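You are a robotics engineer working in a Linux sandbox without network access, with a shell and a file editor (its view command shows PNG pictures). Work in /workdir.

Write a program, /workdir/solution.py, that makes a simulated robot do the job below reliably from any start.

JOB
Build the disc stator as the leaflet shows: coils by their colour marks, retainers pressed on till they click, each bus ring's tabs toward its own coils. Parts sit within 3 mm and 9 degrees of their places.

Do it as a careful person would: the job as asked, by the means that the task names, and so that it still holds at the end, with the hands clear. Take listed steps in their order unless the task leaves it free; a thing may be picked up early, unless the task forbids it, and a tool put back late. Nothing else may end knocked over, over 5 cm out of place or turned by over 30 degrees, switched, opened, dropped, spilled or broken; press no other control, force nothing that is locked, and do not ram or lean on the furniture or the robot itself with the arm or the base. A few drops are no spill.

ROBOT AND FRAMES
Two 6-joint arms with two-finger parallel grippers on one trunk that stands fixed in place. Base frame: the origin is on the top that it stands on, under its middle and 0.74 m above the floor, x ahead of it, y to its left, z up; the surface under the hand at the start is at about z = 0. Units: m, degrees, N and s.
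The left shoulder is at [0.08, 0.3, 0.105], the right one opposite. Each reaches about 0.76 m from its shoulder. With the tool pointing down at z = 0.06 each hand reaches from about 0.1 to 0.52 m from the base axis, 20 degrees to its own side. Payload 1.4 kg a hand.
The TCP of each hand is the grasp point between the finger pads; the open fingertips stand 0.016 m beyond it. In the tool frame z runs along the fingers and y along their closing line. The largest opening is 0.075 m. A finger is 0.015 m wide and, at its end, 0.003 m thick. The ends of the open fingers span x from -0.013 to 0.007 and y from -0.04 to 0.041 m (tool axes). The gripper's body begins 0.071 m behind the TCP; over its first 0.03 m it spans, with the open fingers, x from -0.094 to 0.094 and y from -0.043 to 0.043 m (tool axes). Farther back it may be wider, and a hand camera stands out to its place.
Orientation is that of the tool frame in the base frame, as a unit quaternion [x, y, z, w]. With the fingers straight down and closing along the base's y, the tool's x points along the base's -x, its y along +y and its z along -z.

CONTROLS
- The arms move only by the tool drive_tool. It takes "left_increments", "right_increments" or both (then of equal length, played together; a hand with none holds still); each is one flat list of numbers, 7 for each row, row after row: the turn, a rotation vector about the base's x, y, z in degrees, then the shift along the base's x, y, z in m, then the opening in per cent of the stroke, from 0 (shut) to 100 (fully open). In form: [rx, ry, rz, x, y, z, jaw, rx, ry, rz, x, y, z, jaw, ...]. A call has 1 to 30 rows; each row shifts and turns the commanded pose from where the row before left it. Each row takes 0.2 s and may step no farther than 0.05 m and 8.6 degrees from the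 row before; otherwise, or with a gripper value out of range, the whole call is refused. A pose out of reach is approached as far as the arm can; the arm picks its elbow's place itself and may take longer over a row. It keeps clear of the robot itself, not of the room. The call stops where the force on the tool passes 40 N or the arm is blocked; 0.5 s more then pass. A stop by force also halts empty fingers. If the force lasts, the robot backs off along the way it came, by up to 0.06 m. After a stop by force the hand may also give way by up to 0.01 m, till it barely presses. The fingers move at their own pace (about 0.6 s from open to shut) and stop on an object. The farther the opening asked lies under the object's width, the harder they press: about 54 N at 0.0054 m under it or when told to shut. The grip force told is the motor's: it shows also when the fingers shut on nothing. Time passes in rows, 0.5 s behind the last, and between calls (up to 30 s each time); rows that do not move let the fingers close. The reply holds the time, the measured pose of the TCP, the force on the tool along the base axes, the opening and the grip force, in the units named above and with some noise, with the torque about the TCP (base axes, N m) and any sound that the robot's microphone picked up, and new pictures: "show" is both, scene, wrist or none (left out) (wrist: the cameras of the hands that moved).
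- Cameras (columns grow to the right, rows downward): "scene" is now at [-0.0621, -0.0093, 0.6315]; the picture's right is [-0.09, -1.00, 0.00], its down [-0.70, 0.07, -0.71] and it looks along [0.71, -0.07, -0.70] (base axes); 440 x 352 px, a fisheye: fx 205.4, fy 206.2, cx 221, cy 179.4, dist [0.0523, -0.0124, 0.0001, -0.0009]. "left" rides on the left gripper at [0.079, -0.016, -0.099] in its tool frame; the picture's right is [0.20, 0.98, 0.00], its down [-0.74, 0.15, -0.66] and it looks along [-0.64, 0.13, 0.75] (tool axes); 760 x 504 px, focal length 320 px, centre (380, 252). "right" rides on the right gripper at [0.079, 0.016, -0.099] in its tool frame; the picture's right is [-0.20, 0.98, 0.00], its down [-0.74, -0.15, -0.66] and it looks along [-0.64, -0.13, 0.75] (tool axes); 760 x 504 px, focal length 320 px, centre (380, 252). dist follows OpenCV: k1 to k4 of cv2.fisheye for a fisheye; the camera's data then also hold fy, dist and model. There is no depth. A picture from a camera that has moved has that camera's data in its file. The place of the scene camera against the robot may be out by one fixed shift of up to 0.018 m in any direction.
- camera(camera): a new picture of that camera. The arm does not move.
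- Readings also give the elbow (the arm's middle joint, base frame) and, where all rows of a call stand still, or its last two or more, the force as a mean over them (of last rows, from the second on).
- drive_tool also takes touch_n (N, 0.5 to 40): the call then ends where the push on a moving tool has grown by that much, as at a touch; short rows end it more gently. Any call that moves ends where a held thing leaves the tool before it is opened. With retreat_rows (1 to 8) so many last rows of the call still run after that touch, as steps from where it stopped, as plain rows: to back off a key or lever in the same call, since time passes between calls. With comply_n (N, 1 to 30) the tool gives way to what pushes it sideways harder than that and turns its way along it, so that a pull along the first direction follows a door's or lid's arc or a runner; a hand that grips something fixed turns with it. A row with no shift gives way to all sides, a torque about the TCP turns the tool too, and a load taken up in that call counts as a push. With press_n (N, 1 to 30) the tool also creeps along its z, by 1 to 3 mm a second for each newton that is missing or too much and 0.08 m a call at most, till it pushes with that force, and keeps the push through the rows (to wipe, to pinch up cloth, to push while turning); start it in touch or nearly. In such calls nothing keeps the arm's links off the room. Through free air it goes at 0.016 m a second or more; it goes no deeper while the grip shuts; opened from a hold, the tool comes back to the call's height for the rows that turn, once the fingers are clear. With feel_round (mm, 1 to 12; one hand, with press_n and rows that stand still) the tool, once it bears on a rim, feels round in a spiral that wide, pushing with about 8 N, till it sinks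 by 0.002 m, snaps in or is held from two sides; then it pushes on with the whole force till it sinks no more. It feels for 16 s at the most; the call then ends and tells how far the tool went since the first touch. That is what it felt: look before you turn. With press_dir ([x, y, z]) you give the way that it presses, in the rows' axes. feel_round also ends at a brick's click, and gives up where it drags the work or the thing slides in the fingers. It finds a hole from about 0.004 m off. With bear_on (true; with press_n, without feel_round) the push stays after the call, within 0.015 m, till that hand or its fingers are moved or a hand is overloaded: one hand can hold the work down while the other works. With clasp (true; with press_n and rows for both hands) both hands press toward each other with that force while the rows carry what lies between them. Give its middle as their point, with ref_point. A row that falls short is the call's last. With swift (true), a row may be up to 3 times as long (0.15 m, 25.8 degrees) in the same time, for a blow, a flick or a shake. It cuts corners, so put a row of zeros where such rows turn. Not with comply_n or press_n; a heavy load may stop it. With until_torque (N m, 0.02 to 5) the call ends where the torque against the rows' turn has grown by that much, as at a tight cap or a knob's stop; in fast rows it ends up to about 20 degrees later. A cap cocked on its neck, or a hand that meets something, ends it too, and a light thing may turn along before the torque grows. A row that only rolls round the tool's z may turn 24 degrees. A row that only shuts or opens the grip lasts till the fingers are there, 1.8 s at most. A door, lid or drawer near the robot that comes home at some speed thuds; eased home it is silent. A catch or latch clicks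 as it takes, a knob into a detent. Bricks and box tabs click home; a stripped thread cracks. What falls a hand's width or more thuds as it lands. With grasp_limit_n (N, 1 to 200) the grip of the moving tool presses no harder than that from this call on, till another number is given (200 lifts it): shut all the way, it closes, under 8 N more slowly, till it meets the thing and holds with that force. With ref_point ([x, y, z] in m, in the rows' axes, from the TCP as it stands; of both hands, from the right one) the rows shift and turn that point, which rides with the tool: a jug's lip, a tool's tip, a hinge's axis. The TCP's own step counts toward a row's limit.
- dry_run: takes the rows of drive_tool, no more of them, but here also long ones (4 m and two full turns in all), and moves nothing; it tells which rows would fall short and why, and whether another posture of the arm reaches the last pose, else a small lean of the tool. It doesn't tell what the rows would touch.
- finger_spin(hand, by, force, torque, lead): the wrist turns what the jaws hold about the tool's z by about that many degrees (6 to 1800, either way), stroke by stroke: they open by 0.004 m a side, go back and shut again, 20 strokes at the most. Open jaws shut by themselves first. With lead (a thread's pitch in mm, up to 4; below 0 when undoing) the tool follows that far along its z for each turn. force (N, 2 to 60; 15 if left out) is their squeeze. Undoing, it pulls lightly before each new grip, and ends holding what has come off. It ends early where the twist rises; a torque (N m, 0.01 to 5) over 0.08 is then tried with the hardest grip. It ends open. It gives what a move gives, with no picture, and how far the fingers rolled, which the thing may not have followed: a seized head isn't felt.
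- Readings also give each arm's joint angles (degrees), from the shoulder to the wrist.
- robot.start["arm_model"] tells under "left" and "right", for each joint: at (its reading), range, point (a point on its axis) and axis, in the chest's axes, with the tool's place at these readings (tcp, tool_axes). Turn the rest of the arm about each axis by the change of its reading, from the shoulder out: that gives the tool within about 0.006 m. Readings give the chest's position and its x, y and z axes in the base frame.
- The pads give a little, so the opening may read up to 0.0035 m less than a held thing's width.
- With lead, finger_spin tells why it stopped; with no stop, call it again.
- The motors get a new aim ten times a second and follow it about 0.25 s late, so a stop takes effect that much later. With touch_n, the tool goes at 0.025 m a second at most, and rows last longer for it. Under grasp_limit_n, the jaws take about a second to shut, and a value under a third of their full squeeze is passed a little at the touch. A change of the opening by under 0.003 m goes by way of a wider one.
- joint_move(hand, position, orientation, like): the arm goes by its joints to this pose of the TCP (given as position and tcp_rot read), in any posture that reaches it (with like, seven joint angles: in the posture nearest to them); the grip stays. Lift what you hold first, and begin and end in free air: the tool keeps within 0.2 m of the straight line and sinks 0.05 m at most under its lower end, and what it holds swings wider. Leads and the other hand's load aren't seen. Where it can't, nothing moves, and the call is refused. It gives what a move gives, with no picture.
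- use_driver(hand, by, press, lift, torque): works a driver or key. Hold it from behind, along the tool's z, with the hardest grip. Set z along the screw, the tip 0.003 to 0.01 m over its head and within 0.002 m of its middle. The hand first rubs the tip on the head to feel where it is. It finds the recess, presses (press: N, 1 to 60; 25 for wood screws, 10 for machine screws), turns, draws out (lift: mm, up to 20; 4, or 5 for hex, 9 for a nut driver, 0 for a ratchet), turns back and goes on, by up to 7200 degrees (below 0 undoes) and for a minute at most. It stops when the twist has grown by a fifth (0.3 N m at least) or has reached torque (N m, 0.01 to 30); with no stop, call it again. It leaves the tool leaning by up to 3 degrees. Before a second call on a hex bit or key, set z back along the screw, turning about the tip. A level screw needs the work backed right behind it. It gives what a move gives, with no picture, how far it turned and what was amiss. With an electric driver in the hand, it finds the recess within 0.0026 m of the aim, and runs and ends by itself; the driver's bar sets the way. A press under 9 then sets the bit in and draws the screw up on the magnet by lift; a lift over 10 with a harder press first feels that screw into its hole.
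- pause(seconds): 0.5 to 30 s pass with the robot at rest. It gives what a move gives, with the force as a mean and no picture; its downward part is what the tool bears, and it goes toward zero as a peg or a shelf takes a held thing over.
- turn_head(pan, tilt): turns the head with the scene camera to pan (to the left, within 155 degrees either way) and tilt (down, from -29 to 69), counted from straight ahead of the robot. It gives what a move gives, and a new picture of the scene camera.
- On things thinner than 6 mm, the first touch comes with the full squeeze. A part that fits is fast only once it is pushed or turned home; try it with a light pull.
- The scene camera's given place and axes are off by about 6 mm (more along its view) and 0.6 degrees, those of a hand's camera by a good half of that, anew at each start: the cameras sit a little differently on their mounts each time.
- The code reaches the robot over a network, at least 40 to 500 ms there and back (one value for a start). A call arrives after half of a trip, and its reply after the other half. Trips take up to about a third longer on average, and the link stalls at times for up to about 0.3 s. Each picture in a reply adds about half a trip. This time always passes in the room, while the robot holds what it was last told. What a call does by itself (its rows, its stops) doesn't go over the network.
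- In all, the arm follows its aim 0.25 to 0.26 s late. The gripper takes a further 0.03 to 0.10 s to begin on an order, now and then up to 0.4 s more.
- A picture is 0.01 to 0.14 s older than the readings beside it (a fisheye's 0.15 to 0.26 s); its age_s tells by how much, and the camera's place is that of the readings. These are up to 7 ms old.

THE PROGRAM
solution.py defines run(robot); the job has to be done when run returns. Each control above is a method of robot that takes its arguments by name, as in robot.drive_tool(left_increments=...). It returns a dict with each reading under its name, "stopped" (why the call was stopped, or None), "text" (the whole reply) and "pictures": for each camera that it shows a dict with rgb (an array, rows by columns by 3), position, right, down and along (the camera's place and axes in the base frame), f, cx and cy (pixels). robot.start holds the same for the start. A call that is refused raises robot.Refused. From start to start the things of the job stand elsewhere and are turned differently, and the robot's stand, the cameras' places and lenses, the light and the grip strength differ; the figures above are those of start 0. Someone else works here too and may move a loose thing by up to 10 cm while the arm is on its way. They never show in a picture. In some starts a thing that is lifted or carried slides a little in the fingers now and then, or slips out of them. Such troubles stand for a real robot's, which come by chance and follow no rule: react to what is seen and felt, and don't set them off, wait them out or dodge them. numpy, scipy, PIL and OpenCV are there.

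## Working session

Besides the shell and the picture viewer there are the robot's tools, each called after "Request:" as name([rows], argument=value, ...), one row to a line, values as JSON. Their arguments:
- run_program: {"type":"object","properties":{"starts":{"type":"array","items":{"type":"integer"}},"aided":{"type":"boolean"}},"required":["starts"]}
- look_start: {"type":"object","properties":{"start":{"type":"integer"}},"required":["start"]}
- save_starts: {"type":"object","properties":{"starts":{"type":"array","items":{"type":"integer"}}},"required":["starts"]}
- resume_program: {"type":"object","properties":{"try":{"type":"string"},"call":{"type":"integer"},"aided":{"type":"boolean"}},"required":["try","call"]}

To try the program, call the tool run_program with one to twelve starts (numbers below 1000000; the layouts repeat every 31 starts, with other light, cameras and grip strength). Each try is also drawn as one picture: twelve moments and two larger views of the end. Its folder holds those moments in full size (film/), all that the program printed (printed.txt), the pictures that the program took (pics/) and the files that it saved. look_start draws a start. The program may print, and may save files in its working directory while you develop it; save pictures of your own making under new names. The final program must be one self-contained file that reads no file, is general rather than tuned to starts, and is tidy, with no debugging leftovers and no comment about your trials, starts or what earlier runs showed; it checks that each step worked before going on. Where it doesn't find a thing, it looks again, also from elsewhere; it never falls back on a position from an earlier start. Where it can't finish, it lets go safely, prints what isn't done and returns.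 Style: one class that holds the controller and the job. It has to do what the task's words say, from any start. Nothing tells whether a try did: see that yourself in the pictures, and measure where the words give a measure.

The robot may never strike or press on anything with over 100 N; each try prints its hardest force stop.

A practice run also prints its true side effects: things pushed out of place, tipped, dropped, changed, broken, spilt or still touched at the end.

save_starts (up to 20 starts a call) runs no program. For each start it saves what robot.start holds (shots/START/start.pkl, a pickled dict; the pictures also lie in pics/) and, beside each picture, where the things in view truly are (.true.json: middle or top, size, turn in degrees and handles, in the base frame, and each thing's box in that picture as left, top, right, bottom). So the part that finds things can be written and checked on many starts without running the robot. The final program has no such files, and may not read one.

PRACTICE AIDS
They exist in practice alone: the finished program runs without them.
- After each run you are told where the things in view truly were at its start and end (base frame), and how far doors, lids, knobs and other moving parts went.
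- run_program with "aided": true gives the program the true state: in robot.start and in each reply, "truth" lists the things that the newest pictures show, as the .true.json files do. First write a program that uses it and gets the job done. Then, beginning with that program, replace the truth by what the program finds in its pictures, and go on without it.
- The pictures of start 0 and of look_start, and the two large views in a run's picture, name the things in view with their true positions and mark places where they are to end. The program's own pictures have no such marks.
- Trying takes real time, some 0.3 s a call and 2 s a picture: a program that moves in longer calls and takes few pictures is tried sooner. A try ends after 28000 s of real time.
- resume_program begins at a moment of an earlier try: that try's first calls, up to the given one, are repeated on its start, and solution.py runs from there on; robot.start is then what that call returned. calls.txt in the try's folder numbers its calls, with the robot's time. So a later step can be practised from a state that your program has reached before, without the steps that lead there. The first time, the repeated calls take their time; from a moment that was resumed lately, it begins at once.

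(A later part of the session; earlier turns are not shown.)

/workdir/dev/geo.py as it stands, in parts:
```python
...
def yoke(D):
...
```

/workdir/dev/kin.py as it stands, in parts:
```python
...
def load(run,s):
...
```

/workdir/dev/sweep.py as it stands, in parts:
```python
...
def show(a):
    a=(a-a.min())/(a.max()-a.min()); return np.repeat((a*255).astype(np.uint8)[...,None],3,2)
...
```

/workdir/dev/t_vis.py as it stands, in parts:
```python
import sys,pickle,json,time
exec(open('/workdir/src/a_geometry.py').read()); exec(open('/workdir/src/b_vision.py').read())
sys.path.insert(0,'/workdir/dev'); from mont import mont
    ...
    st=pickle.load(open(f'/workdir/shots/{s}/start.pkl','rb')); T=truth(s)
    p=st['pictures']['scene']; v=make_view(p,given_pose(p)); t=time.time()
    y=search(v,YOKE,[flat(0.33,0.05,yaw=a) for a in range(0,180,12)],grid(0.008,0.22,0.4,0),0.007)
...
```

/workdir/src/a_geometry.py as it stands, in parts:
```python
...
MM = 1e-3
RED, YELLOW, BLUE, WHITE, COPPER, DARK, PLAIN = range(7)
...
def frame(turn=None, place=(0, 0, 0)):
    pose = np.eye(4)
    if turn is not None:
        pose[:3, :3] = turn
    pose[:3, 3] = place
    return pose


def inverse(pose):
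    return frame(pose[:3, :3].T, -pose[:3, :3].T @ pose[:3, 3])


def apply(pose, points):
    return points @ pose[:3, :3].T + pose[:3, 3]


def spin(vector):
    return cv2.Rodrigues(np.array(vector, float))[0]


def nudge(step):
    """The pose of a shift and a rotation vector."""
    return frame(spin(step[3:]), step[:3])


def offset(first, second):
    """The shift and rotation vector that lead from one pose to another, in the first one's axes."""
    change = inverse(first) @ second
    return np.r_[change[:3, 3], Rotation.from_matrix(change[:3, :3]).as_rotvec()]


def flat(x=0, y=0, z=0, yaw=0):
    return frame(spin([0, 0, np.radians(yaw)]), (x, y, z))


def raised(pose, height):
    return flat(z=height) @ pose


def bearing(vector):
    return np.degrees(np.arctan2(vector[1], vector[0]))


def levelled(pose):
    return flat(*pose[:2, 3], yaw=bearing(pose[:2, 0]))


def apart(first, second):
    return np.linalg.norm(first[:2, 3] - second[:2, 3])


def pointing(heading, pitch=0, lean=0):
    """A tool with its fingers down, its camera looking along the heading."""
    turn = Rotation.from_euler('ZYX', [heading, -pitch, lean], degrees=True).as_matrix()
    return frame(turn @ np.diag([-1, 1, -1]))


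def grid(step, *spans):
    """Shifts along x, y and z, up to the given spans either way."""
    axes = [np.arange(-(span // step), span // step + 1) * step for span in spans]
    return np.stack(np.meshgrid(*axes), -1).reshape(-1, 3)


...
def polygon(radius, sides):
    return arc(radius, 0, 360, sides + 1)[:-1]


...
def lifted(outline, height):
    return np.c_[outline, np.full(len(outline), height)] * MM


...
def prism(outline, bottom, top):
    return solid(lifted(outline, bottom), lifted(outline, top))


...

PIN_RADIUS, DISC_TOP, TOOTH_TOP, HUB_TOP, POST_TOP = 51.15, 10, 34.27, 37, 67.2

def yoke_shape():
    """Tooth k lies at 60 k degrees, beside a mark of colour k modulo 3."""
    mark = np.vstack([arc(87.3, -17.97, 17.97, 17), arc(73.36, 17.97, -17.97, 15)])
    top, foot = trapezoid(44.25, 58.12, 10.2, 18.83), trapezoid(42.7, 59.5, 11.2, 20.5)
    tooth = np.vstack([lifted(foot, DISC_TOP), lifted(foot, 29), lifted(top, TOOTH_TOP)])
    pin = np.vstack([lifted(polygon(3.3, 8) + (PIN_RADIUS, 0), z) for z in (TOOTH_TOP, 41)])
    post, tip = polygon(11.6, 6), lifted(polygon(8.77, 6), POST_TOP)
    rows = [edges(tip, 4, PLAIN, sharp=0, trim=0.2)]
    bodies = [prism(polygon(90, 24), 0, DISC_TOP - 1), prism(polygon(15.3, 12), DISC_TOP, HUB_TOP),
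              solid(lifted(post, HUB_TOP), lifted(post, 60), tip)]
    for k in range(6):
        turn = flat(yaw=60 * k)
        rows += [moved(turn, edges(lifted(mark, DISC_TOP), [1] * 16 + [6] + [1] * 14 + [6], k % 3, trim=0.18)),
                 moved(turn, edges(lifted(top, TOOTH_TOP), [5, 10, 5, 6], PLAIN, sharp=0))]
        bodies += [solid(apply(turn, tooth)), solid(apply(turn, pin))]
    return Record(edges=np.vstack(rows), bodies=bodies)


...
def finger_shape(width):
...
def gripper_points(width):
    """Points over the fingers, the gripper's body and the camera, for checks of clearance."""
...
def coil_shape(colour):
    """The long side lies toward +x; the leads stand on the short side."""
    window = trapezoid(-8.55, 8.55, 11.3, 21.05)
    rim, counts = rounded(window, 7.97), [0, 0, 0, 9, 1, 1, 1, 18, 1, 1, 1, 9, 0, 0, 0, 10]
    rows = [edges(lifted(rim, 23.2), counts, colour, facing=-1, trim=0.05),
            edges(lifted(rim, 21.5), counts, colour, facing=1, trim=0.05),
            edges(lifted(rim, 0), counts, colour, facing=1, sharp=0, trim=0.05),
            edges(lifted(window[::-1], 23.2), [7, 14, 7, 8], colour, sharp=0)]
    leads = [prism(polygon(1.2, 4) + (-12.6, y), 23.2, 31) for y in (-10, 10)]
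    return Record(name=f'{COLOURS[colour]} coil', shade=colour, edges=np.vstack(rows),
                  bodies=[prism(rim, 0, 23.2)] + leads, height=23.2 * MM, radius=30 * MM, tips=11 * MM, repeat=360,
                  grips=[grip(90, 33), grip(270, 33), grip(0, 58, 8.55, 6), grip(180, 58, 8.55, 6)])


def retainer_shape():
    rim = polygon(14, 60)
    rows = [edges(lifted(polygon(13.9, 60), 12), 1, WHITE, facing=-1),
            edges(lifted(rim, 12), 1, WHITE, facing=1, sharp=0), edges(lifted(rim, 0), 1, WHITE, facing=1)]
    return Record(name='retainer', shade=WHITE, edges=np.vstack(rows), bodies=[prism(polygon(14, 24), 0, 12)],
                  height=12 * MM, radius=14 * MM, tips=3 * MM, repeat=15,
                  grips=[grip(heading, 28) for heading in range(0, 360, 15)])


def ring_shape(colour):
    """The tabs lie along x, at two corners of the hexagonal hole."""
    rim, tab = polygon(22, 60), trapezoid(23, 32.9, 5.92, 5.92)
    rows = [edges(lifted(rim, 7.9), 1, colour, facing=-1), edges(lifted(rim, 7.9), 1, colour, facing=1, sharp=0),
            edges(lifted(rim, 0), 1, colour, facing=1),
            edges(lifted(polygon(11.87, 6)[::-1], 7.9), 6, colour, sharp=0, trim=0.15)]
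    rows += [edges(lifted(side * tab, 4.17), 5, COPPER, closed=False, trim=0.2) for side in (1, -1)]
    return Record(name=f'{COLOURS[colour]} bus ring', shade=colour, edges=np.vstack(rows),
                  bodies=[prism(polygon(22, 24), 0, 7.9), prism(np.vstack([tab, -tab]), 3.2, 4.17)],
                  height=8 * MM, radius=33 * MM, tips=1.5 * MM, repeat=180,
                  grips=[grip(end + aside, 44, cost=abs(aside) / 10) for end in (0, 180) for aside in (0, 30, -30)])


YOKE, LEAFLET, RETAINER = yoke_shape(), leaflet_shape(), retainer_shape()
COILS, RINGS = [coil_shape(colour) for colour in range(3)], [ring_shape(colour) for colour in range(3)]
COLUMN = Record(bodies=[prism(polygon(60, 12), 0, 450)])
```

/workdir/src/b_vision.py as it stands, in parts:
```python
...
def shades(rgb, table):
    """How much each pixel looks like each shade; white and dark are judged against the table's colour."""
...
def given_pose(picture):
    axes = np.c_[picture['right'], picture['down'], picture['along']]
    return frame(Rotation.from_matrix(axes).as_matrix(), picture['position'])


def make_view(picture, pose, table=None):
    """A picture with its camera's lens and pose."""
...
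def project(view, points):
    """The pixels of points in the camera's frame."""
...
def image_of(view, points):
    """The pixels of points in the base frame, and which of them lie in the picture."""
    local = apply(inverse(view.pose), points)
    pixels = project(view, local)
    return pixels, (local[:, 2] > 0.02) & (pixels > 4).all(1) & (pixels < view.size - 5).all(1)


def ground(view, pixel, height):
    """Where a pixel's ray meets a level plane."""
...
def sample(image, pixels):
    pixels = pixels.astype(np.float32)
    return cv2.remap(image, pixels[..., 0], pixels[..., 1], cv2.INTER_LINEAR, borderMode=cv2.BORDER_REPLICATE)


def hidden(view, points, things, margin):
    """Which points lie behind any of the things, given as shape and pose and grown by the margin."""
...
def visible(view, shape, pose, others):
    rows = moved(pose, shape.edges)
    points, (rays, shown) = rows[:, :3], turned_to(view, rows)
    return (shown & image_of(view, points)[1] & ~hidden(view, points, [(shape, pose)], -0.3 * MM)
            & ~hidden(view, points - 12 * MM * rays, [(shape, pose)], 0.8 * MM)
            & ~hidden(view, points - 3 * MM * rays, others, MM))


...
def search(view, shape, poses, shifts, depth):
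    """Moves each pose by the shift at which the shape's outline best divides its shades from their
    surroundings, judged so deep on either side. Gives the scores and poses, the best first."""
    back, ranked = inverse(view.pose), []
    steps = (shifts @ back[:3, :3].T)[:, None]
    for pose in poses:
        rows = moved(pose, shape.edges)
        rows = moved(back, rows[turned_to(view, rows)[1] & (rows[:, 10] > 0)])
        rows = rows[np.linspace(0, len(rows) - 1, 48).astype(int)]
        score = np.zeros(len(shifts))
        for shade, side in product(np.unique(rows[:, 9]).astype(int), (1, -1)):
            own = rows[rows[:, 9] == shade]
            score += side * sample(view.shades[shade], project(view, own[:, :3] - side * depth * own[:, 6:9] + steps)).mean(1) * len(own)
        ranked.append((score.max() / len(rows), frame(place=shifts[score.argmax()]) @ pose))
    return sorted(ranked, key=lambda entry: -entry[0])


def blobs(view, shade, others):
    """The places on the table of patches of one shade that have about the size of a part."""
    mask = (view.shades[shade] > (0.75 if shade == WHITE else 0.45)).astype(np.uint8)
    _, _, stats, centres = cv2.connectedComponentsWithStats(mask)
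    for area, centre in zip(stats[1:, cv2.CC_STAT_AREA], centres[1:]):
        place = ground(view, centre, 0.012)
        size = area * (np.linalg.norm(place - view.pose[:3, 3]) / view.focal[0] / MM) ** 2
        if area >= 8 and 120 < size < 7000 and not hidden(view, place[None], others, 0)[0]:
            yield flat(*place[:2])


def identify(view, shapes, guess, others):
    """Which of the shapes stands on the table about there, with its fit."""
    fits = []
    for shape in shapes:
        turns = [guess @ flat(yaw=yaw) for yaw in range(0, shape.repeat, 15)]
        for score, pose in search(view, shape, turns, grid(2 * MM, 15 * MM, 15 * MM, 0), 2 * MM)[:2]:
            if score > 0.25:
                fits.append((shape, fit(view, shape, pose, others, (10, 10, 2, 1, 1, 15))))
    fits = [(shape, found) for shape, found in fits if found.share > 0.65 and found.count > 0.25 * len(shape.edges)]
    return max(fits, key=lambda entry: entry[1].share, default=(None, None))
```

View /workdir/view/a.png

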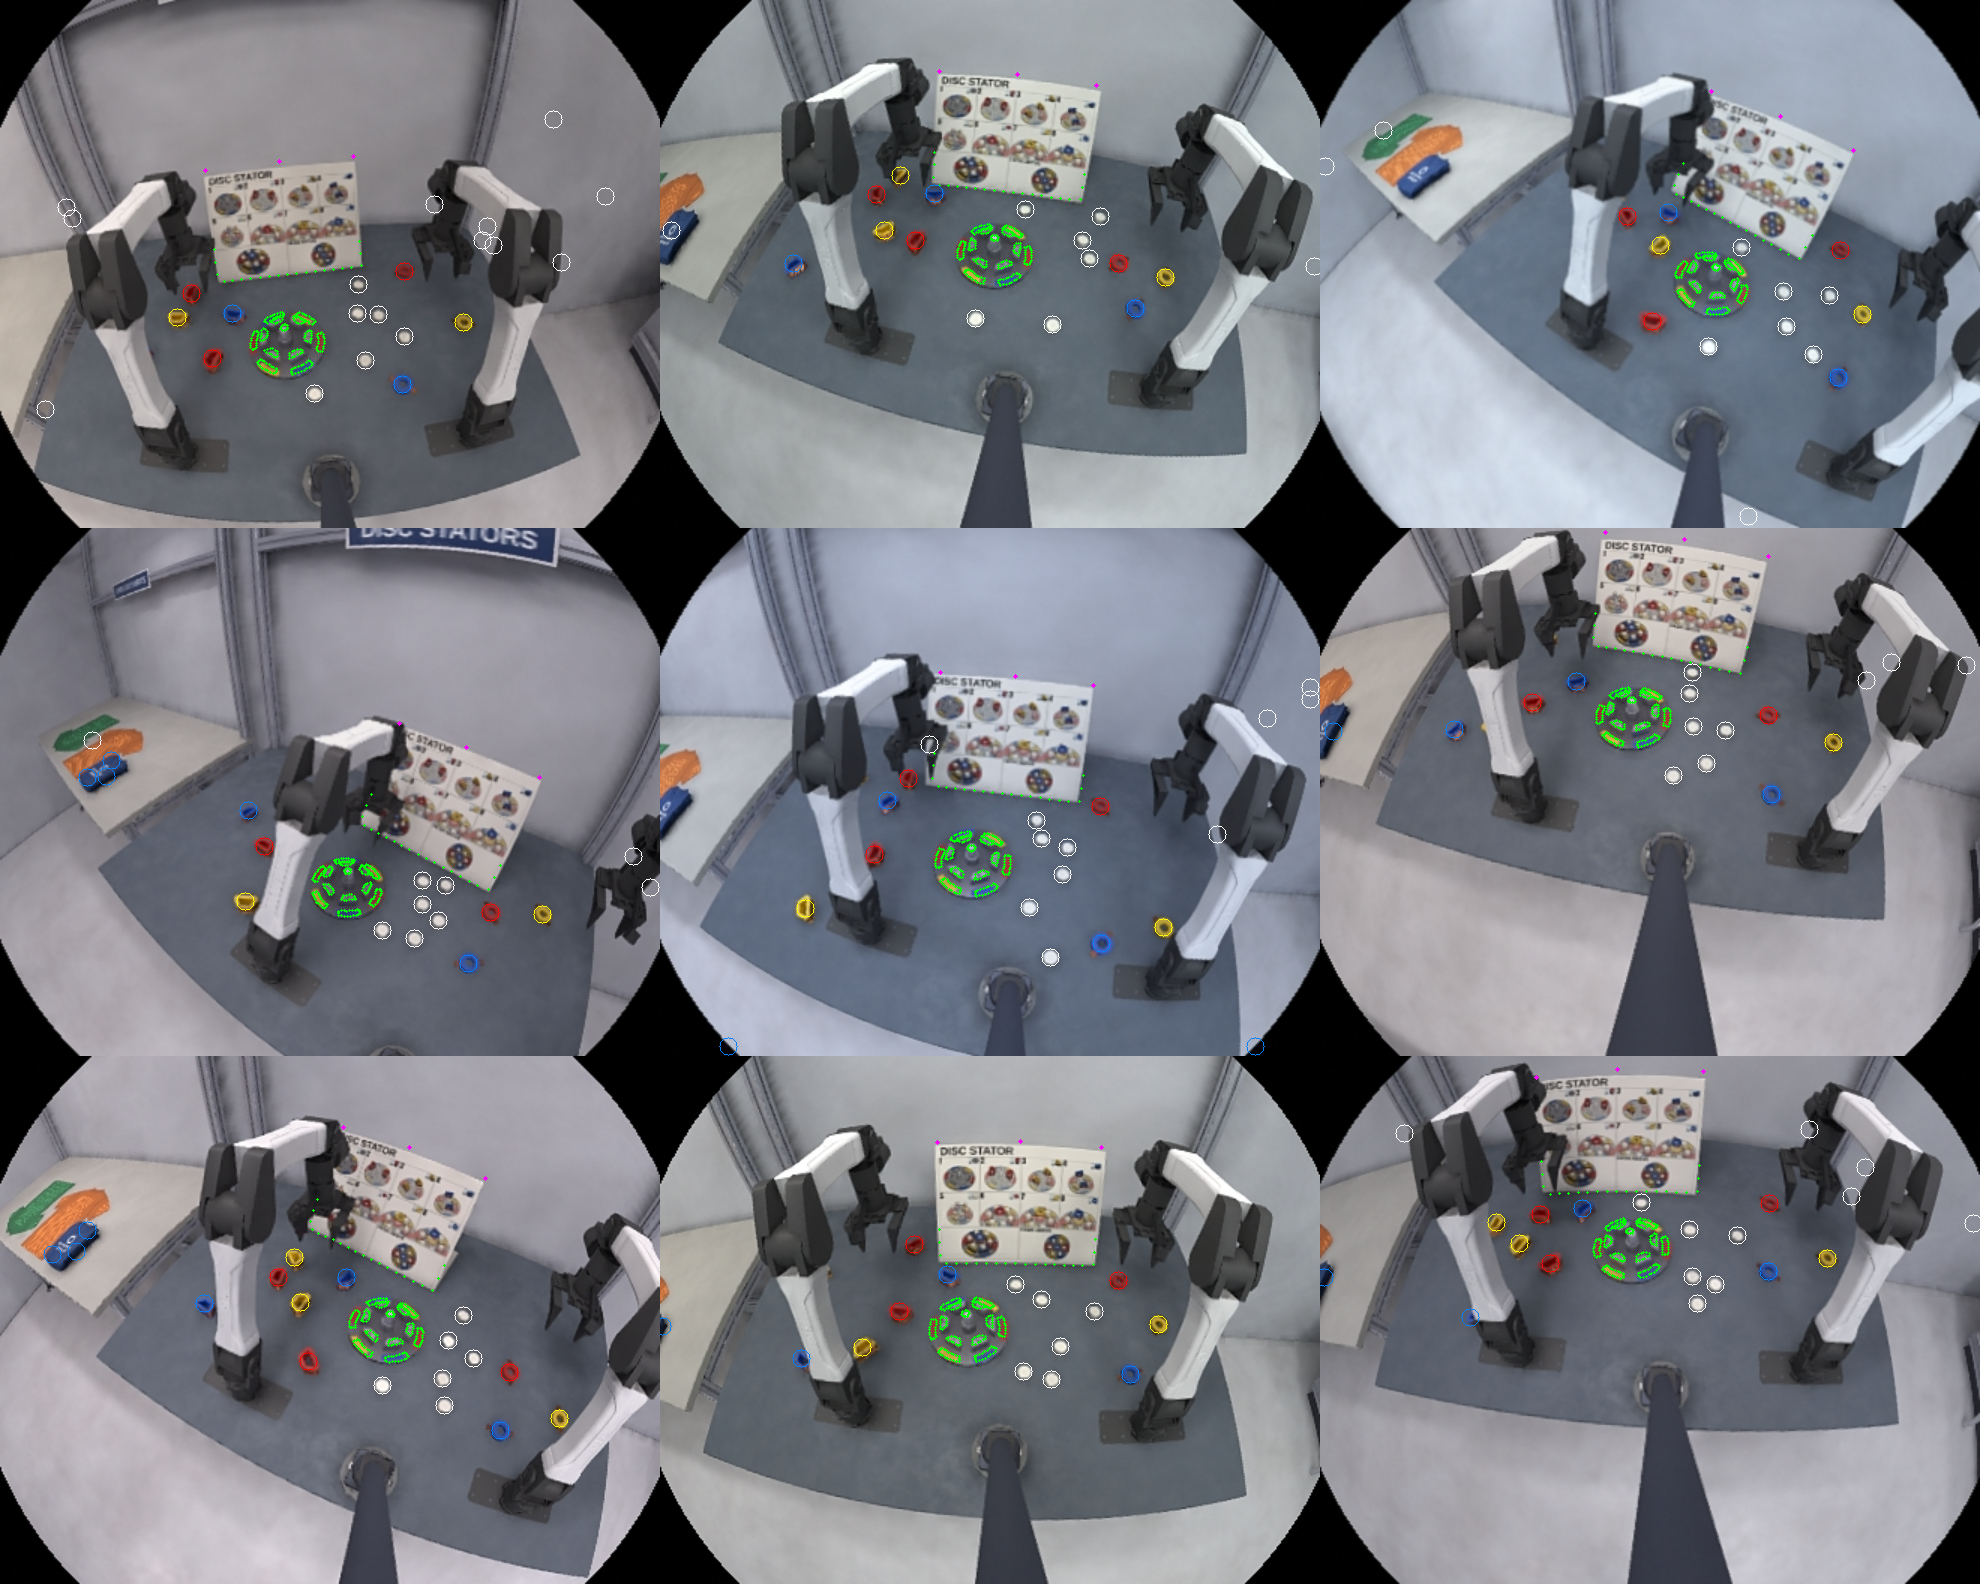

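```bash
cd /workdir/src; python3 - <<'E'
s=open('b_vision.py').read()
old=s[s.index("def blobs("):s.index("def identify(")]
new='''def blobs(view, shade, others):
    """The places of patches of one shade that have about the size of a part and lie on the table."""
    mask = (view.shades[shade] > (0.75 if shade == WHITE else 0.45)).astype(np.uint8)
    _, _, stats, centres = cv2.connectedComponentsWithStats(mask)
    for area, centre in zip(stats[1:, cv2.CC_STAT_AREA], centres[1:]):
        place = ground(view, centre, 0.012)
        size = area * (np.linalg.norm(place - view.pose[:3, 3]) / view.focal[0] / MM) ** 2
        if area >= 8 and 120 < size < 7000 and not hidden(view, place[None], others, 0)[0]:
            around = sample(view.rgb, image_of(view, place + lifted(polygon(40, 24), 0))[0][None])[0] / view.table
            if ((around.min(1) > 0.55) & (around.max(1) < 1.3)).mean() > 0.3:
                yield flat(*place[:2])


'''
s=s.replace(old,new)
s=s.replace('''            own = rows[rows[:, 9] == shade]
            score += side * sample(view.shades[shade], project(view, own[:, :3] - side * depth * own[:, 6:9] + steps)).mean(1) * len(own)
''','''            points = (rows[:, :3] - side * depth * rows[:, 6:9])[rows[:, 9] == shade]
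            score += side * sample(view.shades[shade], project(view, points + steps)).sum(1)
''')
open('b_vision.py','w').write(s)
s=open('a_geometry.py').read()
s=s.replace("""bodies=[prism(rim, 0, 23.2)] + leads, height=23.2 * MM, radius=30 * MM, tips=11 * MM, repeat=360,
""","""bodies=[prism(rim, 0, 23.2)] + leads, radius=30 * MM, tips=11 * MM, entry=TOOTH_TOP * MM, repeat=360,
""").replace("height=12 * MM, radius=14 * MM, tips=3 * MM, repeat=15,","radius=14 * MM, tips=3 * MM, entry=PIN_TOP * MM, repeat=15,").replace("height=8 * MM, radius=33 * MM, tips=1.5 * MM, repeat=180,","radius=33 * MM, tips=1.5 * MM, entry=POST_TOP * MM, repeat=180,")
s=s.replace("PIN_RADIUS, DISC_TOP, TOOTH_TOP, HUB_TOP, POST_TOP = 51.15, 10, 34.27, 37, 67.2","PIN_RADIUS, DISC_TOP, TOOTH_TOP, PIN_TOP, HUB_TOP, POST_TOP = 51.15, 10, 34.27, 41, 37, 67.2").replace("(TOOTH_TOP, 41)","(TOOTH_TOP, PIN_TOP)")
open('a_geometry.py','w').write(s)
E
cat > c_arm.py <<'E'

# ---------------------------------------------------------------- arms

JOINTS = [0, 1, 3, 4, 5, 6]
FRICTION = np.radians([0.08, 0.15, 0.08, 0.18, 0.28, 0.28])     # by how much each joint trails its command
STROKE = 0.075
CRUISE, RADII = 0.11, (0.2, 0.38)       # the height and the distances from its base at which a hand travels
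HOVER = 0.045                           # the fingertips' height from which a part is gripped or set down


def describe_arm(start, name):
    """An arm's model and state. Its bias and tip correct the model; eye is the camera in the tool's frame."""
    model, chest = start['arm_model'][name], np.array(start['chest position'])
    axes, points = np.array(model['axis'])[JOINTS], np.array(model['point'])[JOINTS] + chest
    limits = np.radians(model['range'])[JOINTS] + np.radians([2, -2])
    limits[2, 0] = np.radians(30)
    home = np.radians(model['at'])[JOINTS]
    return Record(name=name, axes=axes / np.linalg.norm(axes, axis=1, keepdims=True), points=points, home=home,
                  tool=frame(Rotation.from_matrix(np.transpose(model['tool_axes'])).as_matrix(), model['tcp'] + chest),
                  base=flat(*points[0, :2]), limits=limits, bias=np.zeros(6), tip=np.eye(4), eye=np.eye(4),
                  angles=home, lead=np.zeros(6), width=STROKE, opening=STROKE, held=None)


def chain(arm, angles):
    """The uncorrected model's tool pose, with the joints' axes and points."""
    pose, axes, points = np.eye(4), [], []
    for axis, point, angle in zip(arm.axes, arm.points, angles - arm.home):
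        axes.append(pose[:3, :3] @ axis)
        points.append(apply(pose, point))
        turn = spin(axis * angle)
        pose = pose @ frame(turn, point - turn @ point)
    return pose @ arm.tool, np.array(axes), np.array(points)


def unchain(arm, goal, angles):
    """The angles near the given ones at which the uncorrected model has that pose, or None."""
    for _ in range(20):
        pose, axes, points = chain(arm, angles)
        turn = Rotation.from_matrix(goal[:3, :3] @ pose[:3, :3].T).as_rotvec()
        error = np.r_[goal[:3, 3] - pose[:3, 3], 0.2 * turn]
        if np.linalg.norm(error) < 1e-5:
            return angles
        jacobian = np.c_[np.cross(axes, pose[:3, 3] - points), 0.2 * axes].T
        step = np.linalg.solve(jacobian.T @ jacobian + 1e-6 * np.eye(6), jacobian.T @ error)
        angles = angles + step * min(1, 0.5 / np.abs(step).max())
    return None


def tool_pose(arm, angles=None):
    """Where the fingers truly are at these readings."""
    return chain(arm, (arm.angles if angles is None else angles) + arm.bias)[0] @ arm.tip


def solve(arm, goal, near=None):
    """The readings at which the fingers truly have that pose, or None if it is out of reach."""
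    if near is None:
        towards = bearing(apply(goal, np.array([-0.044, 0, -0.167])) - arm.base[:3, 3])
        near = np.radians([-towards, 35, 75, 65, 90, (bearing(-goal[:2, 0]) - towards + 180) % 360 - 180])
    angles = unchain(arm, goal @ inverse(arm.tip), near + arm.bias)
    return angles - arm.bias if angles is not None and leeway(arm, angles - arm.bias) > 0 else None


def leeway(arm, angles):
    """How many degrees the joint that is nearest to a limit has left."""
    return np.degrees(np.minimum(angles - arm.limits[:, 0], arm.limits[:, 1] - angles).min())


def ascent(arm, angles):
    """The postures that lead up, as steeply as the arm can, to where a hand travels."""
    pose, path = tool_pose(arm, angles), [angles]
    for _ in range(60):
        out = pose[:3, 3] * (1, 1, 0) - arm.base[:3, 3]
        radius = np.linalg.norm(out)
        steps = [(0, 0, 0.01)] * int(pose[2, 3] < CRUISE - 0.005)
        if radius < RADII[0] or radius > RADII[1] or steps:
            steps.append(out / radius * (0.01 if radius < RADII[0] else -0.01))
        for step in steps:
            angles = solve(arm, frame(place=step) @ pose, path[-1])
            if angles is not None:
                pose = frame(place=step) @ pose
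                path.append(angles)
                break
        else:
            break
    return path


def grip_pose(shape, way, pitch):
    """The tool in a part's frame, for one of its grips and a forward pitch of the fingers."""
    tool = pointing(way.heading, pitch)
    tip = apply(tool, np.array([[-5.9, 0, 16], [6, 0, 16], [np.interp(pitch, (-30, 0, 30), (-6, -1.5, 6)), 0, 16]]) * MM)
    return frame(tool[:3, :3], (way.centre - tip[2, 0], -tip[2, 1], shape.tips - tip[:2, 2].min()))


def clearance(points, things):
    """How far the points keep from the things, at the least."""
    gaps = [(apply(inverse(pose), points) @ planes[:, :3].T + planes[:, 3]).max(1).min()
            for shape, pose in things for planes in shape.bodies]
    return min(gaps, default=1)

E
cat > d_job.py <<'E'

# ---------------------------------------------------------------- the job

class StatorBuilder:
    """Finds the parts, fits them to the yoke one by one and checks each. A step that goes wrong
    raises RuntimeError and is then planned afresh from what the cameras show."""

    def __init__(self, robot):
        self.robot = robot
        self.arms = [describe_arm(robot.start, name) for name in ('left', 'right')]
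        self.read(robot.start)
        self.tables = {}        # the table's colour as each camera sees it
        self.yoke = self.leaflet = None
        self.scene_shift = np.zeros(3)
        self.loose = []         # parts on the table, in the base frame
        self.fitted = []        # parts on their seats, in the yoke's frame
        teeth = [flat(yaw=60 * k) @ flat(PIN_RADIUS * MM) for k in range(6)]
        self.steps = [(COILS[colour], [raised(tooth, DISC_TOP * MM) for tooth in teeth[colour::3]])
                      for colour in range(3)]
        self.steps.append((RETAINER, [raised(tooth, TOOTH_TOP * MM) for tooth in teeth]))
        self.steps += [(RINGS[colour], [flat(z=(HUB_TOP + 8 * colour) * MM, yaw=60 * colour)]) for colour in range(3)]

    def build(self):
        try:
            self.prepare()
            for shape, seats in self.steps:
                while seats:
                    self.fit_part(shape, seats)
        except (RuntimeError, self.robot.Refused) as trouble:
            print(f'Stopped: {trouble}.')
        for arm in self.arms:
            self.park(arm)
        missing = [f'{len(seats)} x {shape.name}' for shape, seats in self.steps if seats]
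        print('Not fitted: ' + ', '.join(missing) if missing else 'The stator is built.')

    def prepare(self):
        for arm in self.arms:
            picture = self.robot.start['pictures'][arm.name]
            arm.eye = inverse(tool_pose(arm)) @ given_pose(picture)
            self.tables[arm.name] = make_view(picture, given_pose(picture)).table
            self.calibrate_camera(arm, picture)
            self.park(arm)
        scene = self.scene_view(10)
        self.yoke = guess = self.find_yoke(scene)
        turns = [flat(0.58, 0.1, yaw=yaw) for yaw in range(-24, 25, 2)]
        self.leaflet = search(scene, LEAFLET, turns, grid(0.007, 0.15, 0.35, 0), 0.01)[0][1]
        for arm in sorted(self.arms, key=lambda arm: apart(arm.base, guess)):
            self.calibrate_arm(arm, self.yoke is guess)
        self.scene_shift = self.yoke[:3, 3] - guess[:3, 3]
        self.leaflet = frame(place=self.scene_shift) @ self.leaflet
        self.survey()

    def fit_part(self, shape, seats):
        """Brings one part of that shape onto one of the free seats."""
        for _ in range(8):
            try:
                arm, part, hold = self.choose_part(shape, seats)
                self.pick(arm, part, hold)
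                cost, seat, turn = self.choose_seat(arm, inverse(arm.held.pose), shape, seats)
                if np.isinf(cost):
                    self.set_down(arm, seats)
                    continue
                self.insert(arm, seat @ flat(yaw=turn))
                seats[:] = [other for other in seats if other is not seat]
                print(f'Fitted a {shape.name}.')
                return
            except RuntimeError as trouble:
                print(f'Trying the {shape.name} again: {trouble}.')
                self.recover(seats)
        raise RuntimeError(f'a {shape.name} could not be fitted')

    def recover(self, seats):
        for arm in self.arms:
            if arm.held is not None:
                self.set_down(arm, seats)

    # ------------------------------------------------------------ motion

    def read(self, reply):
        self.reply = reply
        for arm in self.arms:
            pose = frame(Rotation.from_quat(reply[f'{arm.name}_tcp_rot']).as_matrix(), reply[f'{arm.name}_position'])
            told = np.radians(reply[f'{arm.name}_joint angles'])[JOINTS]
            angles = unchain(arm, pose, told)
            arm.angles, arm.width = told if angles is None else angles, reply[f'{arm.name}_grip_width']

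    def drive(self, arm, aims, **options):
        """Sends one row for each of the commanded postures. Tells whether all of them ran."""
        poses = [chain(arm, angles)[0] for angles in [arm.angles + arm.lead, *aims]]
        rows = [np.r_[Rotation.from_matrix(after[:3, :3] @ before[:3, :3].T).as_rotvec(degrees=True),
                      after[:3, 3] - before[:3, 3], 100 * arm.opening / STROKE]
                for before, after in zip(poses, poses[1:])]
        for first in range(0, len(rows), 30):
            self.read(self.robot.drive_tool(**{f'{arm.name}_increments': np.ravel(rows[first:first + 30]).tolist()},
                                            **options))
            if self.reply['stopped']:
                break
        arm.lead = np.zeros(6) if self.reply['stopped'] else np.clip(aims[-1] - arm.angles, -FRICTION, FRICTION)
        if arm.held is not None and arm.width < arm.held.width - 8 * MM:
            arm.held = None
            raise RuntimeError('it slipped out of the fingers')
        return not self.reply['stopped']

    def follow(self, arm, path, pace=0.04, **options):
        """Eases through the postures, at most so far a row, leading each joint by its friction."""
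        knots = [arm.angles]
        for angles in path:
            knots += list(np.linspace(knots[-1], angles, 2 + int(np.abs(angles - knots[-1]).max() / 0.05))[1:])
        poses = [chain(arm, angles)[0] for angles in knots]
        steps = np.array([offset(before, after) for before, after in zip(poses, poses[1:])])
        lengths = np.maximum(np.linalg.norm(steps[:, :3], axis=1), 0.32 * np.linalg.norm(steps[:, 3:], axis=1))
        along = np.r_[0, np.cumsum(lengths + 1e-9)]
        speeds = np.arange(1., max(2, int(along[-1] / pace) + 3) + 1)
        stations = np.cumsum(np.minimum(np.minimum(speeds, speeds[::-1]), 3))
        aims, last, lead = [], arm.angles, arm.lead
        for station in stations * along[-1] / max(stations[-1], 1):
            angles = np.array([np.interp(station, along, column) for column in np.transpose(knots)])
            lead, last = np.clip(lead + 4 * (angles - last), -FRICTION, FRICTION), angles
            aims.append(angles + lead)
        return self.drive(arm, aims + aims[-1:], **options)

    def move(self, arm, goal, pace=0.01, **options):
        """Goes straight to a pose. Tells whether it got there without a stop."""
        start = tool_pose(arm)
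        change, path = offset(start, goal), [arm.angles]
        for share in np.linspace(0, 1, 2 + int(np.linalg.norm(change[:3]) / 0.01))[1:]:
            path.append(solve(arm, start @ nudge(share * change), path[-1]))
            if path[-1] is None:
                raise RuntimeError('the way is out of reach')
        return self.follow(arm, path[1:], pace, **options)

    def settle(self, arm, goal, tolerance, point=np.zeros(3)):
        """Creeps up on a pose till a point of the tool is that near its place. While the tool's
        turn is good the wrist, whose joints stick most, is left as it is."""
        for _ in range(6):
            pose = tool_pose(arm)
            error = apply(goal, point) - apply(pose, point)
            if np.linalg.norm(offset(pose, goal)[3:]) > np.radians(0.6) or np.linalg.norm(error) > 3 * MM:
                self.move(arm, goal)
            elif np.linalg.norm(error * (1, 1, 0.6)) > tolerance:
                _, axes, points = chain(arm, arm.angles + arm.bias)
                step = np.linalg.solve(np.cross(axes, apply(pose, point) - points)[:3].T, error)
                self.follow(arm, [arm.angles + 0.8 * np.r_[step, 0, 0, 0]])
            else:
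                return

    def travel(self, arm, goal):
        """Goes up, across and down to a pose, with the other arm parked."""
        for other in self.arms:
            if other is not arm and apart(tool_pose(other), self.parking(other)) > 0.02:
                self.park(other)
        self.cross(arm, goal)

    def cross(self, arm, goal):
        angles = solve(arm, goal)
        if angles is None:
            raise RuntimeError('the place is out of reach')
        path = ascent(arm, arm.angles)[1:] + ascent(arm, angles)[::-1]
        if not self.follow(arm, path) or np.abs(arm.angles - angles).max() > np.radians(4):
            raise RuntimeError('the arm was held up on its way')

    def parking(self, arm):
        heading = 40 * np.sign(arm.base[1, 3])
        return arm.base @ flat(yaw=heading) @ flat(0.21, z=0.13) @ pointing(0)

    def park(self, arm):
        self.cross(arm, self.parking(arm))

    def set_jaws(self, arm, opening):
        arm.opening = min(opening, STROKE)
        self.drive(arm, [arm.angles + arm.lead] * 3)

    # ------------------------------------------------------------ looking

    def snap(self, arm):
        picture = self.robot.camera(camera=arm.name)['pictures'][arm.name]
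        return make_view(picture, tool_pose(arm) @ arm.eye, self.tables[arm.name])

    def scene_view(self, pan):
        picture = self.robot.turn_head(pan=pan, tilt=58)['pictures']['scene']
        view = make_view(picture, frame(place=self.scene_shift) @ given_pose(picture), self.tables.get('scene'))
        self.tables['scene'] = view.table
        return view

    def in_hand(self, arm):
        """The fingers and what they hold, as shapes and poses."""
        tool = tool_pose(arm)
        return [(finger_shape(arm.width), tool)] + ([(arm.held.shape, tool @ arm.held.pose)] if arm.held else [])

    def on_yoke(self):
        return [(part.shape, self.yoke @ part.pose) for part in self.fitted]

    def surroundings(self, near, without=None):
        """Everything that stands on the table near a pose, as shapes and poses."""
        things = [(part.shape, part.pose) for part in self.loose if part is not without]
        things += [(YOKE, self.yoke)] + self.on_yoke() + [(COLUMN, arm.base) for arm in self.arms]
        return [(shape, pose) for shape, pose in things if apart(pose, near) < 0.25] + [(LEAFLET, self.leaflet)]

    def calibrate_camera(self, arm, picture):
        """Finds how the camera sits on its mount from the outline of the open fingers."""
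        fingers = finger_shape(arm.width)
        for height in (0.16, 0.11, 0.14, None):
            view = make_view(picture, arm.eye, self.tables[arm.name])
            guess = search(view, fingers, [np.eye(4)], grid(1.5 * MM, 12 * MM, 12 * MM, 12 * MM), MM)[0][1]
            found = fit(view, fingers, guess, [], (5, 5, 5, 0.25, 0.25, 0.25))
            if found.share > 0.85:
                arm.eye = inverse(found.pose) @ arm.eye
                return
            if height:
                self.cross(arm, arm.base @ flat(yaw=1000 * (height - 0.13)) @ flat(0.24, z=height) @ pointing(0))
                picture = self.robot.camera(camera=arm.name)['pictures'][arm.name]
        raise RuntimeError(f'the {arm.name} camera does not show its fingers')

    def find_yoke(self, scene):
        turns = [flat(0.33, 0.05, yaw=yaw) for yaw in range(0, 180, 10)]
        score, pose = search(scene, YOKE, turns, grid(0.008, 0.22, 0.4, 0), 0.007)[0]
        if score < 0.25:
            raise RuntimeError('the yoke is not in sight')
        turns = [pose @ flat(yaw=yaw) for yaw in range(-6, 7, 2)]
        return search(scene, YOKE, turns, grid(0.002, 0.01, 0.01, 0), 0.005)[0][1]

    def calibrate_arm(self, arm, first):
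        """Fits the errors of an arm's readings to views of the yoke from several postures."""
        sights, guess = [], self.yoke
        for turn, back, pitch, lean in ((0, 0.02, 0, 0), (55, 0.1, 10, 0), (95, 0.02, 0, 8), (0, 0.14, 5, -8),
                                        (-55, 0.08, 0, 8), (-95, 0.02, 0, -8), (-20, 0.06, 20, 0), (25, -0.03, 0, 0)):
            pose = self.viewpoint(arm, self.yoke, turn, back, pitch, lean)
            if pose is None:
                continue
            self.travel(arm, pose)
            view = self.snap(arm)
            found = self.seek_yoke(view, self.in_hand(arm), 0.06, 5)
            if found.share > 0.6 and found.count > 60:
                sights.append((arm.angles, inverse(view.pose) @ found.pose, found.information))
                self.adjust(arm, sights, guess, 0.03 if first else 0.002)
        if len(sights) < 3:
            raise RuntimeError(f'the {arm.name} hand does not find the yoke')
        if not first:
            self.yoke = guess

    def adjust(self, arm, sights, guess, doubt):
        """Solves for the joints' offsets, the tool's offset and the yoke's place."""
        spread = np.r_[np.radians([1, 1, 1, 1.5, 2.5, 2.5]), [3 * MM] * 3, np.radians([0.4] * 3), doubt, doubt, 500 * doubt]
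        play = np.diag(np.r_[[0.6 * MM] * 3, np.radians([0.12] * 3)] ** 2)
        weights = [np.linalg.inv(np.linalg.cholesky(np.linalg.inv(information + np.eye(6)) + play))
                   for _, _, information in sights]

        def misfit(scaled):
            values = scaled * spread
            arm.bias, arm.tip = values[:6], arm.eye @ nudge(values[6:12]) @ inverse(arm.eye)
            self.yoke = guess @ flat(*values[12:14], yaw=values[14])
            return np.concatenate([weight @ offset(tool_pose(arm, angles) @ arm.eye @ seen, self.yoke)
                                   for weight, (angles, seen, _) in zip(weights, sights)] + [scaled])

        return misfit(least_squares(misfit, np.zeros(15), loss='soft_l1', f_scale=2).x)

    def seek_yoke(self, view, others, span, tilt):
        turns = [levelled(self.yoke) @ flat(yaw=yaw) for yaw in range(-12, 13, 4)]
        guess = search(view, YOKE, turns, grid(0.003, span, span, 0), 0.004)[0][1]
        return fit(view, YOKE, guess, others, (10, 10, 3 * tilt, tilt, tilt, 5), (14, 10, 8, 5, 3, 2, 2))

    def track_yoke(self, arm, view):
        """Updates the yoke's pose to what this view shows."""
        others = self.in_hand(arm) + self.on_yoke()
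        found = fit(view, YOKE, levelled(self.yoke), others, (3, 3, 1.5, 0.4, 0.4, 1))
        if found.share < 0.6:
            found = self.seek_yoke(view, others, 0.11, 0.4)
        if found.share < 0.6 or found.count < 30:
            raise RuntimeError('the yoke is not where it was')
        self.yoke = found.pose

    def track_held(self, arm, view):
        """Updates how the held part lies in the fingers."""
        tool, held, fingers = tool_pose(arm), arm.held, self.in_hand(arm)[:1]
        found = fit(view, held.shape, tool @ held.pose, fingers, (0.7, 0.7, 0.7, 1, 1, 3))
        if found.share < 0.7:
            turns = [tool @ nudge([0, 0, 0, 0, pivot, 0]) @ held.pose for pivot in np.radians(np.arange(-30, 31, 6))]
            shifts = grid(1.5 * MM, 12 * MM, 1.5 * MM, 12 * MM) @ tool[:3, :3].T
            fits = [fit(view, held.shape, pose, fingers, (5, 5, 5, 10, 10, 10))
                    for _, pose in search(view, held.shape, turns, shifts, 1.5 * MM)[:3]]
            found = max(fits + [found], key=lambda entry: entry.count)
        if found.share < 0.55:
            raise RuntimeError('it is not seen in the fingers')
        held.pose = inverse(tool) @ found.pose

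    def viewpoint(self, arm, target, turn=0, back=0, pitch=0, lean=0):
        """A pose from which the hand's camera sees a place on the table, or None."""
        heading = bearing(target[:2, 3] - arm.base[:2, 3]) + turn
        for farther in np.arange(0, 0.25, 0.03):
            for pitched in (pitch, pitch + 12):
                pose = flat(*target[:2, 3], CRUISE, heading) @ flat(-back - farther) @ pointing(0, pitched, lean)
                if self.strain(arm, pose, STROKE, self.surroundings(pose), 0.012) < 2:
                    return pose
        return None

    def look_at(self, target):
        """Looks at a place with the nearer hand."""
        for arm, turn in product(sorted(self.arms, key=lambda arm: apart(arm.base, target)), (0, 60, -60, 100, -100)):
            pose = self.viewpoint(arm, target, turn)
            if pose is not None:
                self.travel(arm, pose)
                self.notice(arm, self.snap(arm))
                return

    def notice(self, arm, view):
        """Updates the loose parts and the leaflet from a hand's view."""
        hand = self.in_hand(arm)
        found = fit(view, LEAFLET, self.leaflet, hand, (15, 15, 0.5, 0.2, 0.2, 3), (20, 10, 4, 2))
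        if found.count >= 12 and found.share > 0.7:
            self.leaflet = levelled(found.pose)
        for part in list(self.loose):
            if apart(part.pose, view.pose) < 0.35:
                others = hand + self.surroundings(part.pose, part)
                if visible(view, part.shape, part.pose, others).mean() > 0.3:
                    found = fit(view, part.shape, levelled(part.pose), others, (5, 5, 1.5, 0.7, 0.7, 5))
                    if found.share > 0.65:
                        part.pose = found.pose
                    else:
                        self.loose = [other for other in self.loose if other is not part]
        for shade, shapes in enumerate([*zip(COILS, RINGS), [RETAINER]]):
            for place in blobs(view, shade, hand + self.on_yoke() + [(LEAFLET, self.leaflet)]):
                if apart(place, view.pose) < 0.35 and self.is_new(place, shade):
                    shape, found = identify(view, shapes, place, hand + self.surroundings(place))
                    if shape and self.is_new(found.pose, shade):
                        self.loose.append(Record(shape=shape, pose=found.pose))

    def is_new(self, place, shade):
        return apart(place, self.yoke) > 0.095 and not any(
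            part.shape.shade == shade and apart(part.pose, place) < 0.025 for part in self.loose)

    def survey(self, pan=10):
        """Has a hand look at every patch in the scene camera's picture that is not a known part."""
        for arm in self.arms:
            if apart(tool_pose(arm), self.parking(arm)) > 0.02:
                self.park(arm)
        scene = self.scene_view(pan)
        hints = [(place, shade) for shade in range(4)
                 for place in blobs(scene, shade, [(LEAFLET, self.leaflet)] + self.on_yoke())
                 if min(apart(place, arm.base) for arm in self.arms) < 0.7]
        for place, shade in sorted(hints, key=lambda hint: -hint[0][1, 3]):
            if self.is_new(place, shade):
                self.look_at(place)

    def find(self, shape):
        """The loose parts of that shape; looks again, and from elsewhere, while none is known."""
        sweep = [arm.base @ flat(yaw=np.sign(arm.base[1, 3]) * heading) @ flat(radius)
                 for arm in self.arms for radius, heading in product((0.3, 0.45, 0.17), (40, 0, 75, -40, -80))]
        for attempt in [lambda: None, self.survey] + [lambda place=place: self.look_at(place) for place in sweep]:
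            attempt()
            parts = [part for part in self.loose if part.shape is shape]
            if parts:
                return parts
        raise RuntimeError(f'no {shape.name} is found')

    # ------------------------------------------------------------ planning

    def strain(self, arm, pose, opening, things, room=0.008):
        """How awkward a pose is for an arm: 0 with room all round, infinite if it can't be taken."""
        angles = solve(arm, pose)
        if angles is None:
            return np.inf
        points = apply(pose, gripper_points(opening))
        gap = min(clearance(points, things), points[:27, 2].min() - 4 * MM)
        return np.inf if gap < MM else max(0, 1 - leeway(arm, angles) / 10) * 2 + max(0, 1 - gap / room) * 8

    def stroke_strain(self, arm, pose, lift, opening, things):
        """The strain of coming down onto a pose from so much higher."""
        low = self.strain(arm, pose, opening, things)
        return low if np.isinf(low) else low + self.strain(arm, raised(pose, lift), opening, things)

    def holds(self, arm, shape, pose, part=None):
        """The ways in which an arm can grip a part standing there, each at its least pitch."""
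        things, found = self.surroundings(pose, part), []
        for way in shape.grips:
            best = None
            for pitch in (0, 12, 24, 34, 43, -15):
                if best and best.cost < abs(pitch) / 6 + way.cost:
                    break
                tool = grip_pose(shape, way, pitch)
                cost = abs(pitch) / 6 + way.cost + self.stroke_strain(arm, pose @ tool, HOVER - shape.tips,
                                                                     way.width + 12 * MM, things)
                if cost < (best.cost if best else np.inf):
                    best = Record(cost=cost, tool=tool, width=way.width, pitch=pitch)
            found += [best] if best else []
        return sorted(found, key=lambda hold: hold.cost)

    def choose_seat(self, arm, tool, shape, seats):
        """The seat, and the part's turn on it, that an arm reaches best with its tool so on the part."""
        options = [(np.inf, None, 0)]
        width = min(way.width for way in shape.grips)
        if tool[2, 2] < -np.cos(np.radians(20)):
            for seat, turn in product(seats, range(0, 360, shape.repeat)):
                pose = levelled(self.yoke) @ seat @ flat(yaw=turn) @ tool
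                lift = shape.entry + 12 * MM - seat[2, 3]
                options.append((self.stroke_strain(arm, pose, lift, width + 6 * MM, self.surroundings(pose)), seat, turn))
                if options[-1][0] < 0.5:
                    break
        return min(options, key=lambda option: option[0])

    def direct_cost(self, arm, holds, shape, seats):
        """The best of the holds for taking a part straight to a seat, with the cost of that."""
        best, ends = (np.inf, None), {}
        for hold in holds:
            if hold.cost < best[0] and hold.width == shape.grips[0].width:
                key = hold.pitch, round(bearing(hold.tool[:2, 1])) % shape.repeat
                if key not in ends:
                    ends[key] = self.choose_seat(arm, hold.tool, shape, seats)[0]
                best = min(best, (hold.cost + ends[key], hold), key=lambda option: option[0])
        return best

    def choose_part(self, shape, seats):
        """The arm, the part and the hold that lead to a seat most easily."""
        options = []
        for part in sorted(self.find(shape), key=lambda part: apart(part.pose, self.arms[0].base)):
            for arm in self.arms:
                if apart(part.pose, arm.base) < 0.7 and min([9] + [option[0] for option in options]) > 2:
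                    holds = self.holds(arm, shape, levelled(part.pose), part)
                    cost, hold = self.direct_cost(arm, holds, shape, seats)
                    options += [(cost + 3 * apart(arm.base, self.yoke), arm, part, hold)] if hold else []
                    options += [(12 + holds[0].cost, arm, part, holds[0])] if holds else []
        if not options:
            raise RuntimeError('no hand can grip it where it stands')
        return min(options, key=lambda option: option[0])[1:]

    def choose_spot(self, arm, seats):
        """A free place for the held part, from which it can be taken straight to a seat."""
        shape, tool = arm.held.shape, inverse(arm.held.pose)
        fitter = min(self.arms, key=lambda arm: apart(arm.base, self.yoke))
        places = [flat(x, y) for x, y, _ in grid(0.03, 0.18, 0.36, 0) + (0.29, 0.1, 0)]
        places = [place for place in places if apart(place, self.yoke) > 0.115 + shape.radius
                  and all(apart(place, part.pose) > 0.03 + shape.radius + part.shape.radius for part in self.loose)]
        options = []
        for place in sorted(places, key=lambda place: sum((apart(place, one.base) - 0.28) ** 2 for one in (arm, fitter))):
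            heading = bearing(place[:2, 3] - arm.base[:2, 3]) - bearing(-tool[:2, 0])
            for turn in (0, 45, -45, 90, -90):
                spot = place @ flat(yaw=heading + turn)
                cost = self.stroke_strain(arm, spot @ tool, HOVER, arm.held.width + 10 * MM, self.surroundings(spot))
                if cost < 6:
                    onward = self.direct_cost(fitter, self.holds(fitter, shape, spot), shape, seats)[0]
                    options.append((cost + min(onward, 50), spot))
                    if options[-1][0] < 1 + len(options) / 3:
                        return min(options, key=lambda option: option[0])[1]
        if not options:
            raise RuntimeError('there is no free place for it')
        return min(options, key=lambda option: option[0])[1]

    # ------------------------------------------------------------ handling

    def refind(self, arm, shape, pose):
        """Looks at the part that stood at that pose; gives it and its pose, turned as it was."""
        self.notice(arm, self.snap(arm))
        for part, turn in product(self.loose, range(0, 360, shape.repeat)):
            now = part.pose @ flat(yaw=turn)
            if part.shape is shape and apart(now, pose) < 0.015 and abs(offset(pose, now)[5]) < np.radians(8):
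                return part, now
        raise RuntimeError('it is no longer where it stood')

    def pick(self, arm, part, hold):
        shape, opening = part.shape, min(hold.width + 12 * MM, STROKE)
        arm.opening = STROKE
        self.travel(arm, raised(levelled(part.pose) @ hold.tool, HOVER - shape.tips))
        part, pose = self.refind(arm, shape, part.pose)
        if np.isinf(self.strain(arm, pose @ hold.tool, opening, self.surroundings(pose, part))):
            raise RuntimeError('there is no room for the fingers')
        arm.opening = opening
        self.move(arm, raised(pose @ hold.tool, HOVER - shape.tips - 0.008))
        self.move(arm, raised(pose @ hold.tool, 2 * MM), touch_n=10)
        for _ in range(4):
            part, pose = self.refind(arm, shape, pose)
            error = offset(pose @ hold.tool, tool_pose(arm))
            if np.abs(error[:3]).max() < 1.2 * MM and np.abs(error[3:]).max() < np.radians(2):
                break
            self.settle(arm, pose @ hold.tool, 0.7 * MM)
        self.set_jaws(arm, 0)
        self.loose = [other for other in self.loose if other is not part]
        if abs(arm.width - hold.width + MM) > 4 * MM:
            self.set_jaws(arm, opening)
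            raise RuntimeError('the fingers did not close on it')
        held = inverse(tool_pose(arm)) @ pose
        held[1, 3] = inverse(hold.tool)[1, 3]
        arm.held = Record(shape=shape, pose=held, width=hold.width)
        self.move(arm, raised(tool_pose(arm), HOVER - shape.tips))
        self.track_held(arm, self.snap(arm))

    def release(self, arm, gap, lift):
        width, arm.held = arm.held.width, None
        self.set_jaws(arm, width + 2 * gap)
        self.move(arm, raised(tool_pose(arm), lift))

    def set_down(self, arm, seats):
        spot, held = self.choose_spot(arm, seats), arm.held
        self.travel(arm, raised(spot, HOVER) @ inverse(held.pose))
        self.track_held(arm, self.snap(arm))
        self.move(arm, raised(spot, 0.01) @ inverse(held.pose), touch_n=8)
        self.move(arm, raised(spot, -0.005) @ inverse(held.pose), 0.002, touch_n=4)
        self.loose.append(Record(shape=held.shape, pose=levelled(tool_pose(arm) @ held.pose)))
        self.release(arm, 5 * MM, HOVER)
        self.notice(arm, self.snap(arm))

    def line_up(self, arm, target):
        """Brings the held part to a pose in the yoke's frame, by pictures that show both."""
        for _ in range(8):
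            view = self.snap(arm)
            self.track_held(arm, view)
            self.track_yoke(arm, view)
            error = offset(self.yoke @ target, tool_pose(arm) @ arm.held.pose)
            if np.linalg.norm(error[:2]) < 0.45 * MM and abs(error[2]) < 2 * MM and np.abs(error[3:]).max() < np.radians(1):
                return
            goal = self.yoke @ target @ inverse(arm.held.pose)
            if np.linalg.norm(error[:2]) > 2 * MM:
                self.move(arm, raised(goal, max(0, error[2])))
            self.settle(arm, goal, 0.3 * MM, arm.held.pose[:3, 3])

    def height_over(self, arm, seat):
        return offset(self.yoke @ seat, tool_pose(arm) @ arm.held.pose)[2]

    def insert(self, arm, seat):
        shape = arm.held.shape
        drop = shape.entry + 3 * MM - seat[2, 3]
        self.travel(arm, levelled(self.yoke) @ raised(seat, drop + 9 * MM) @ inverse(arm.held.pose))
        for attempt in range(4):
            self.line_up(arm, raised(seat, drop))
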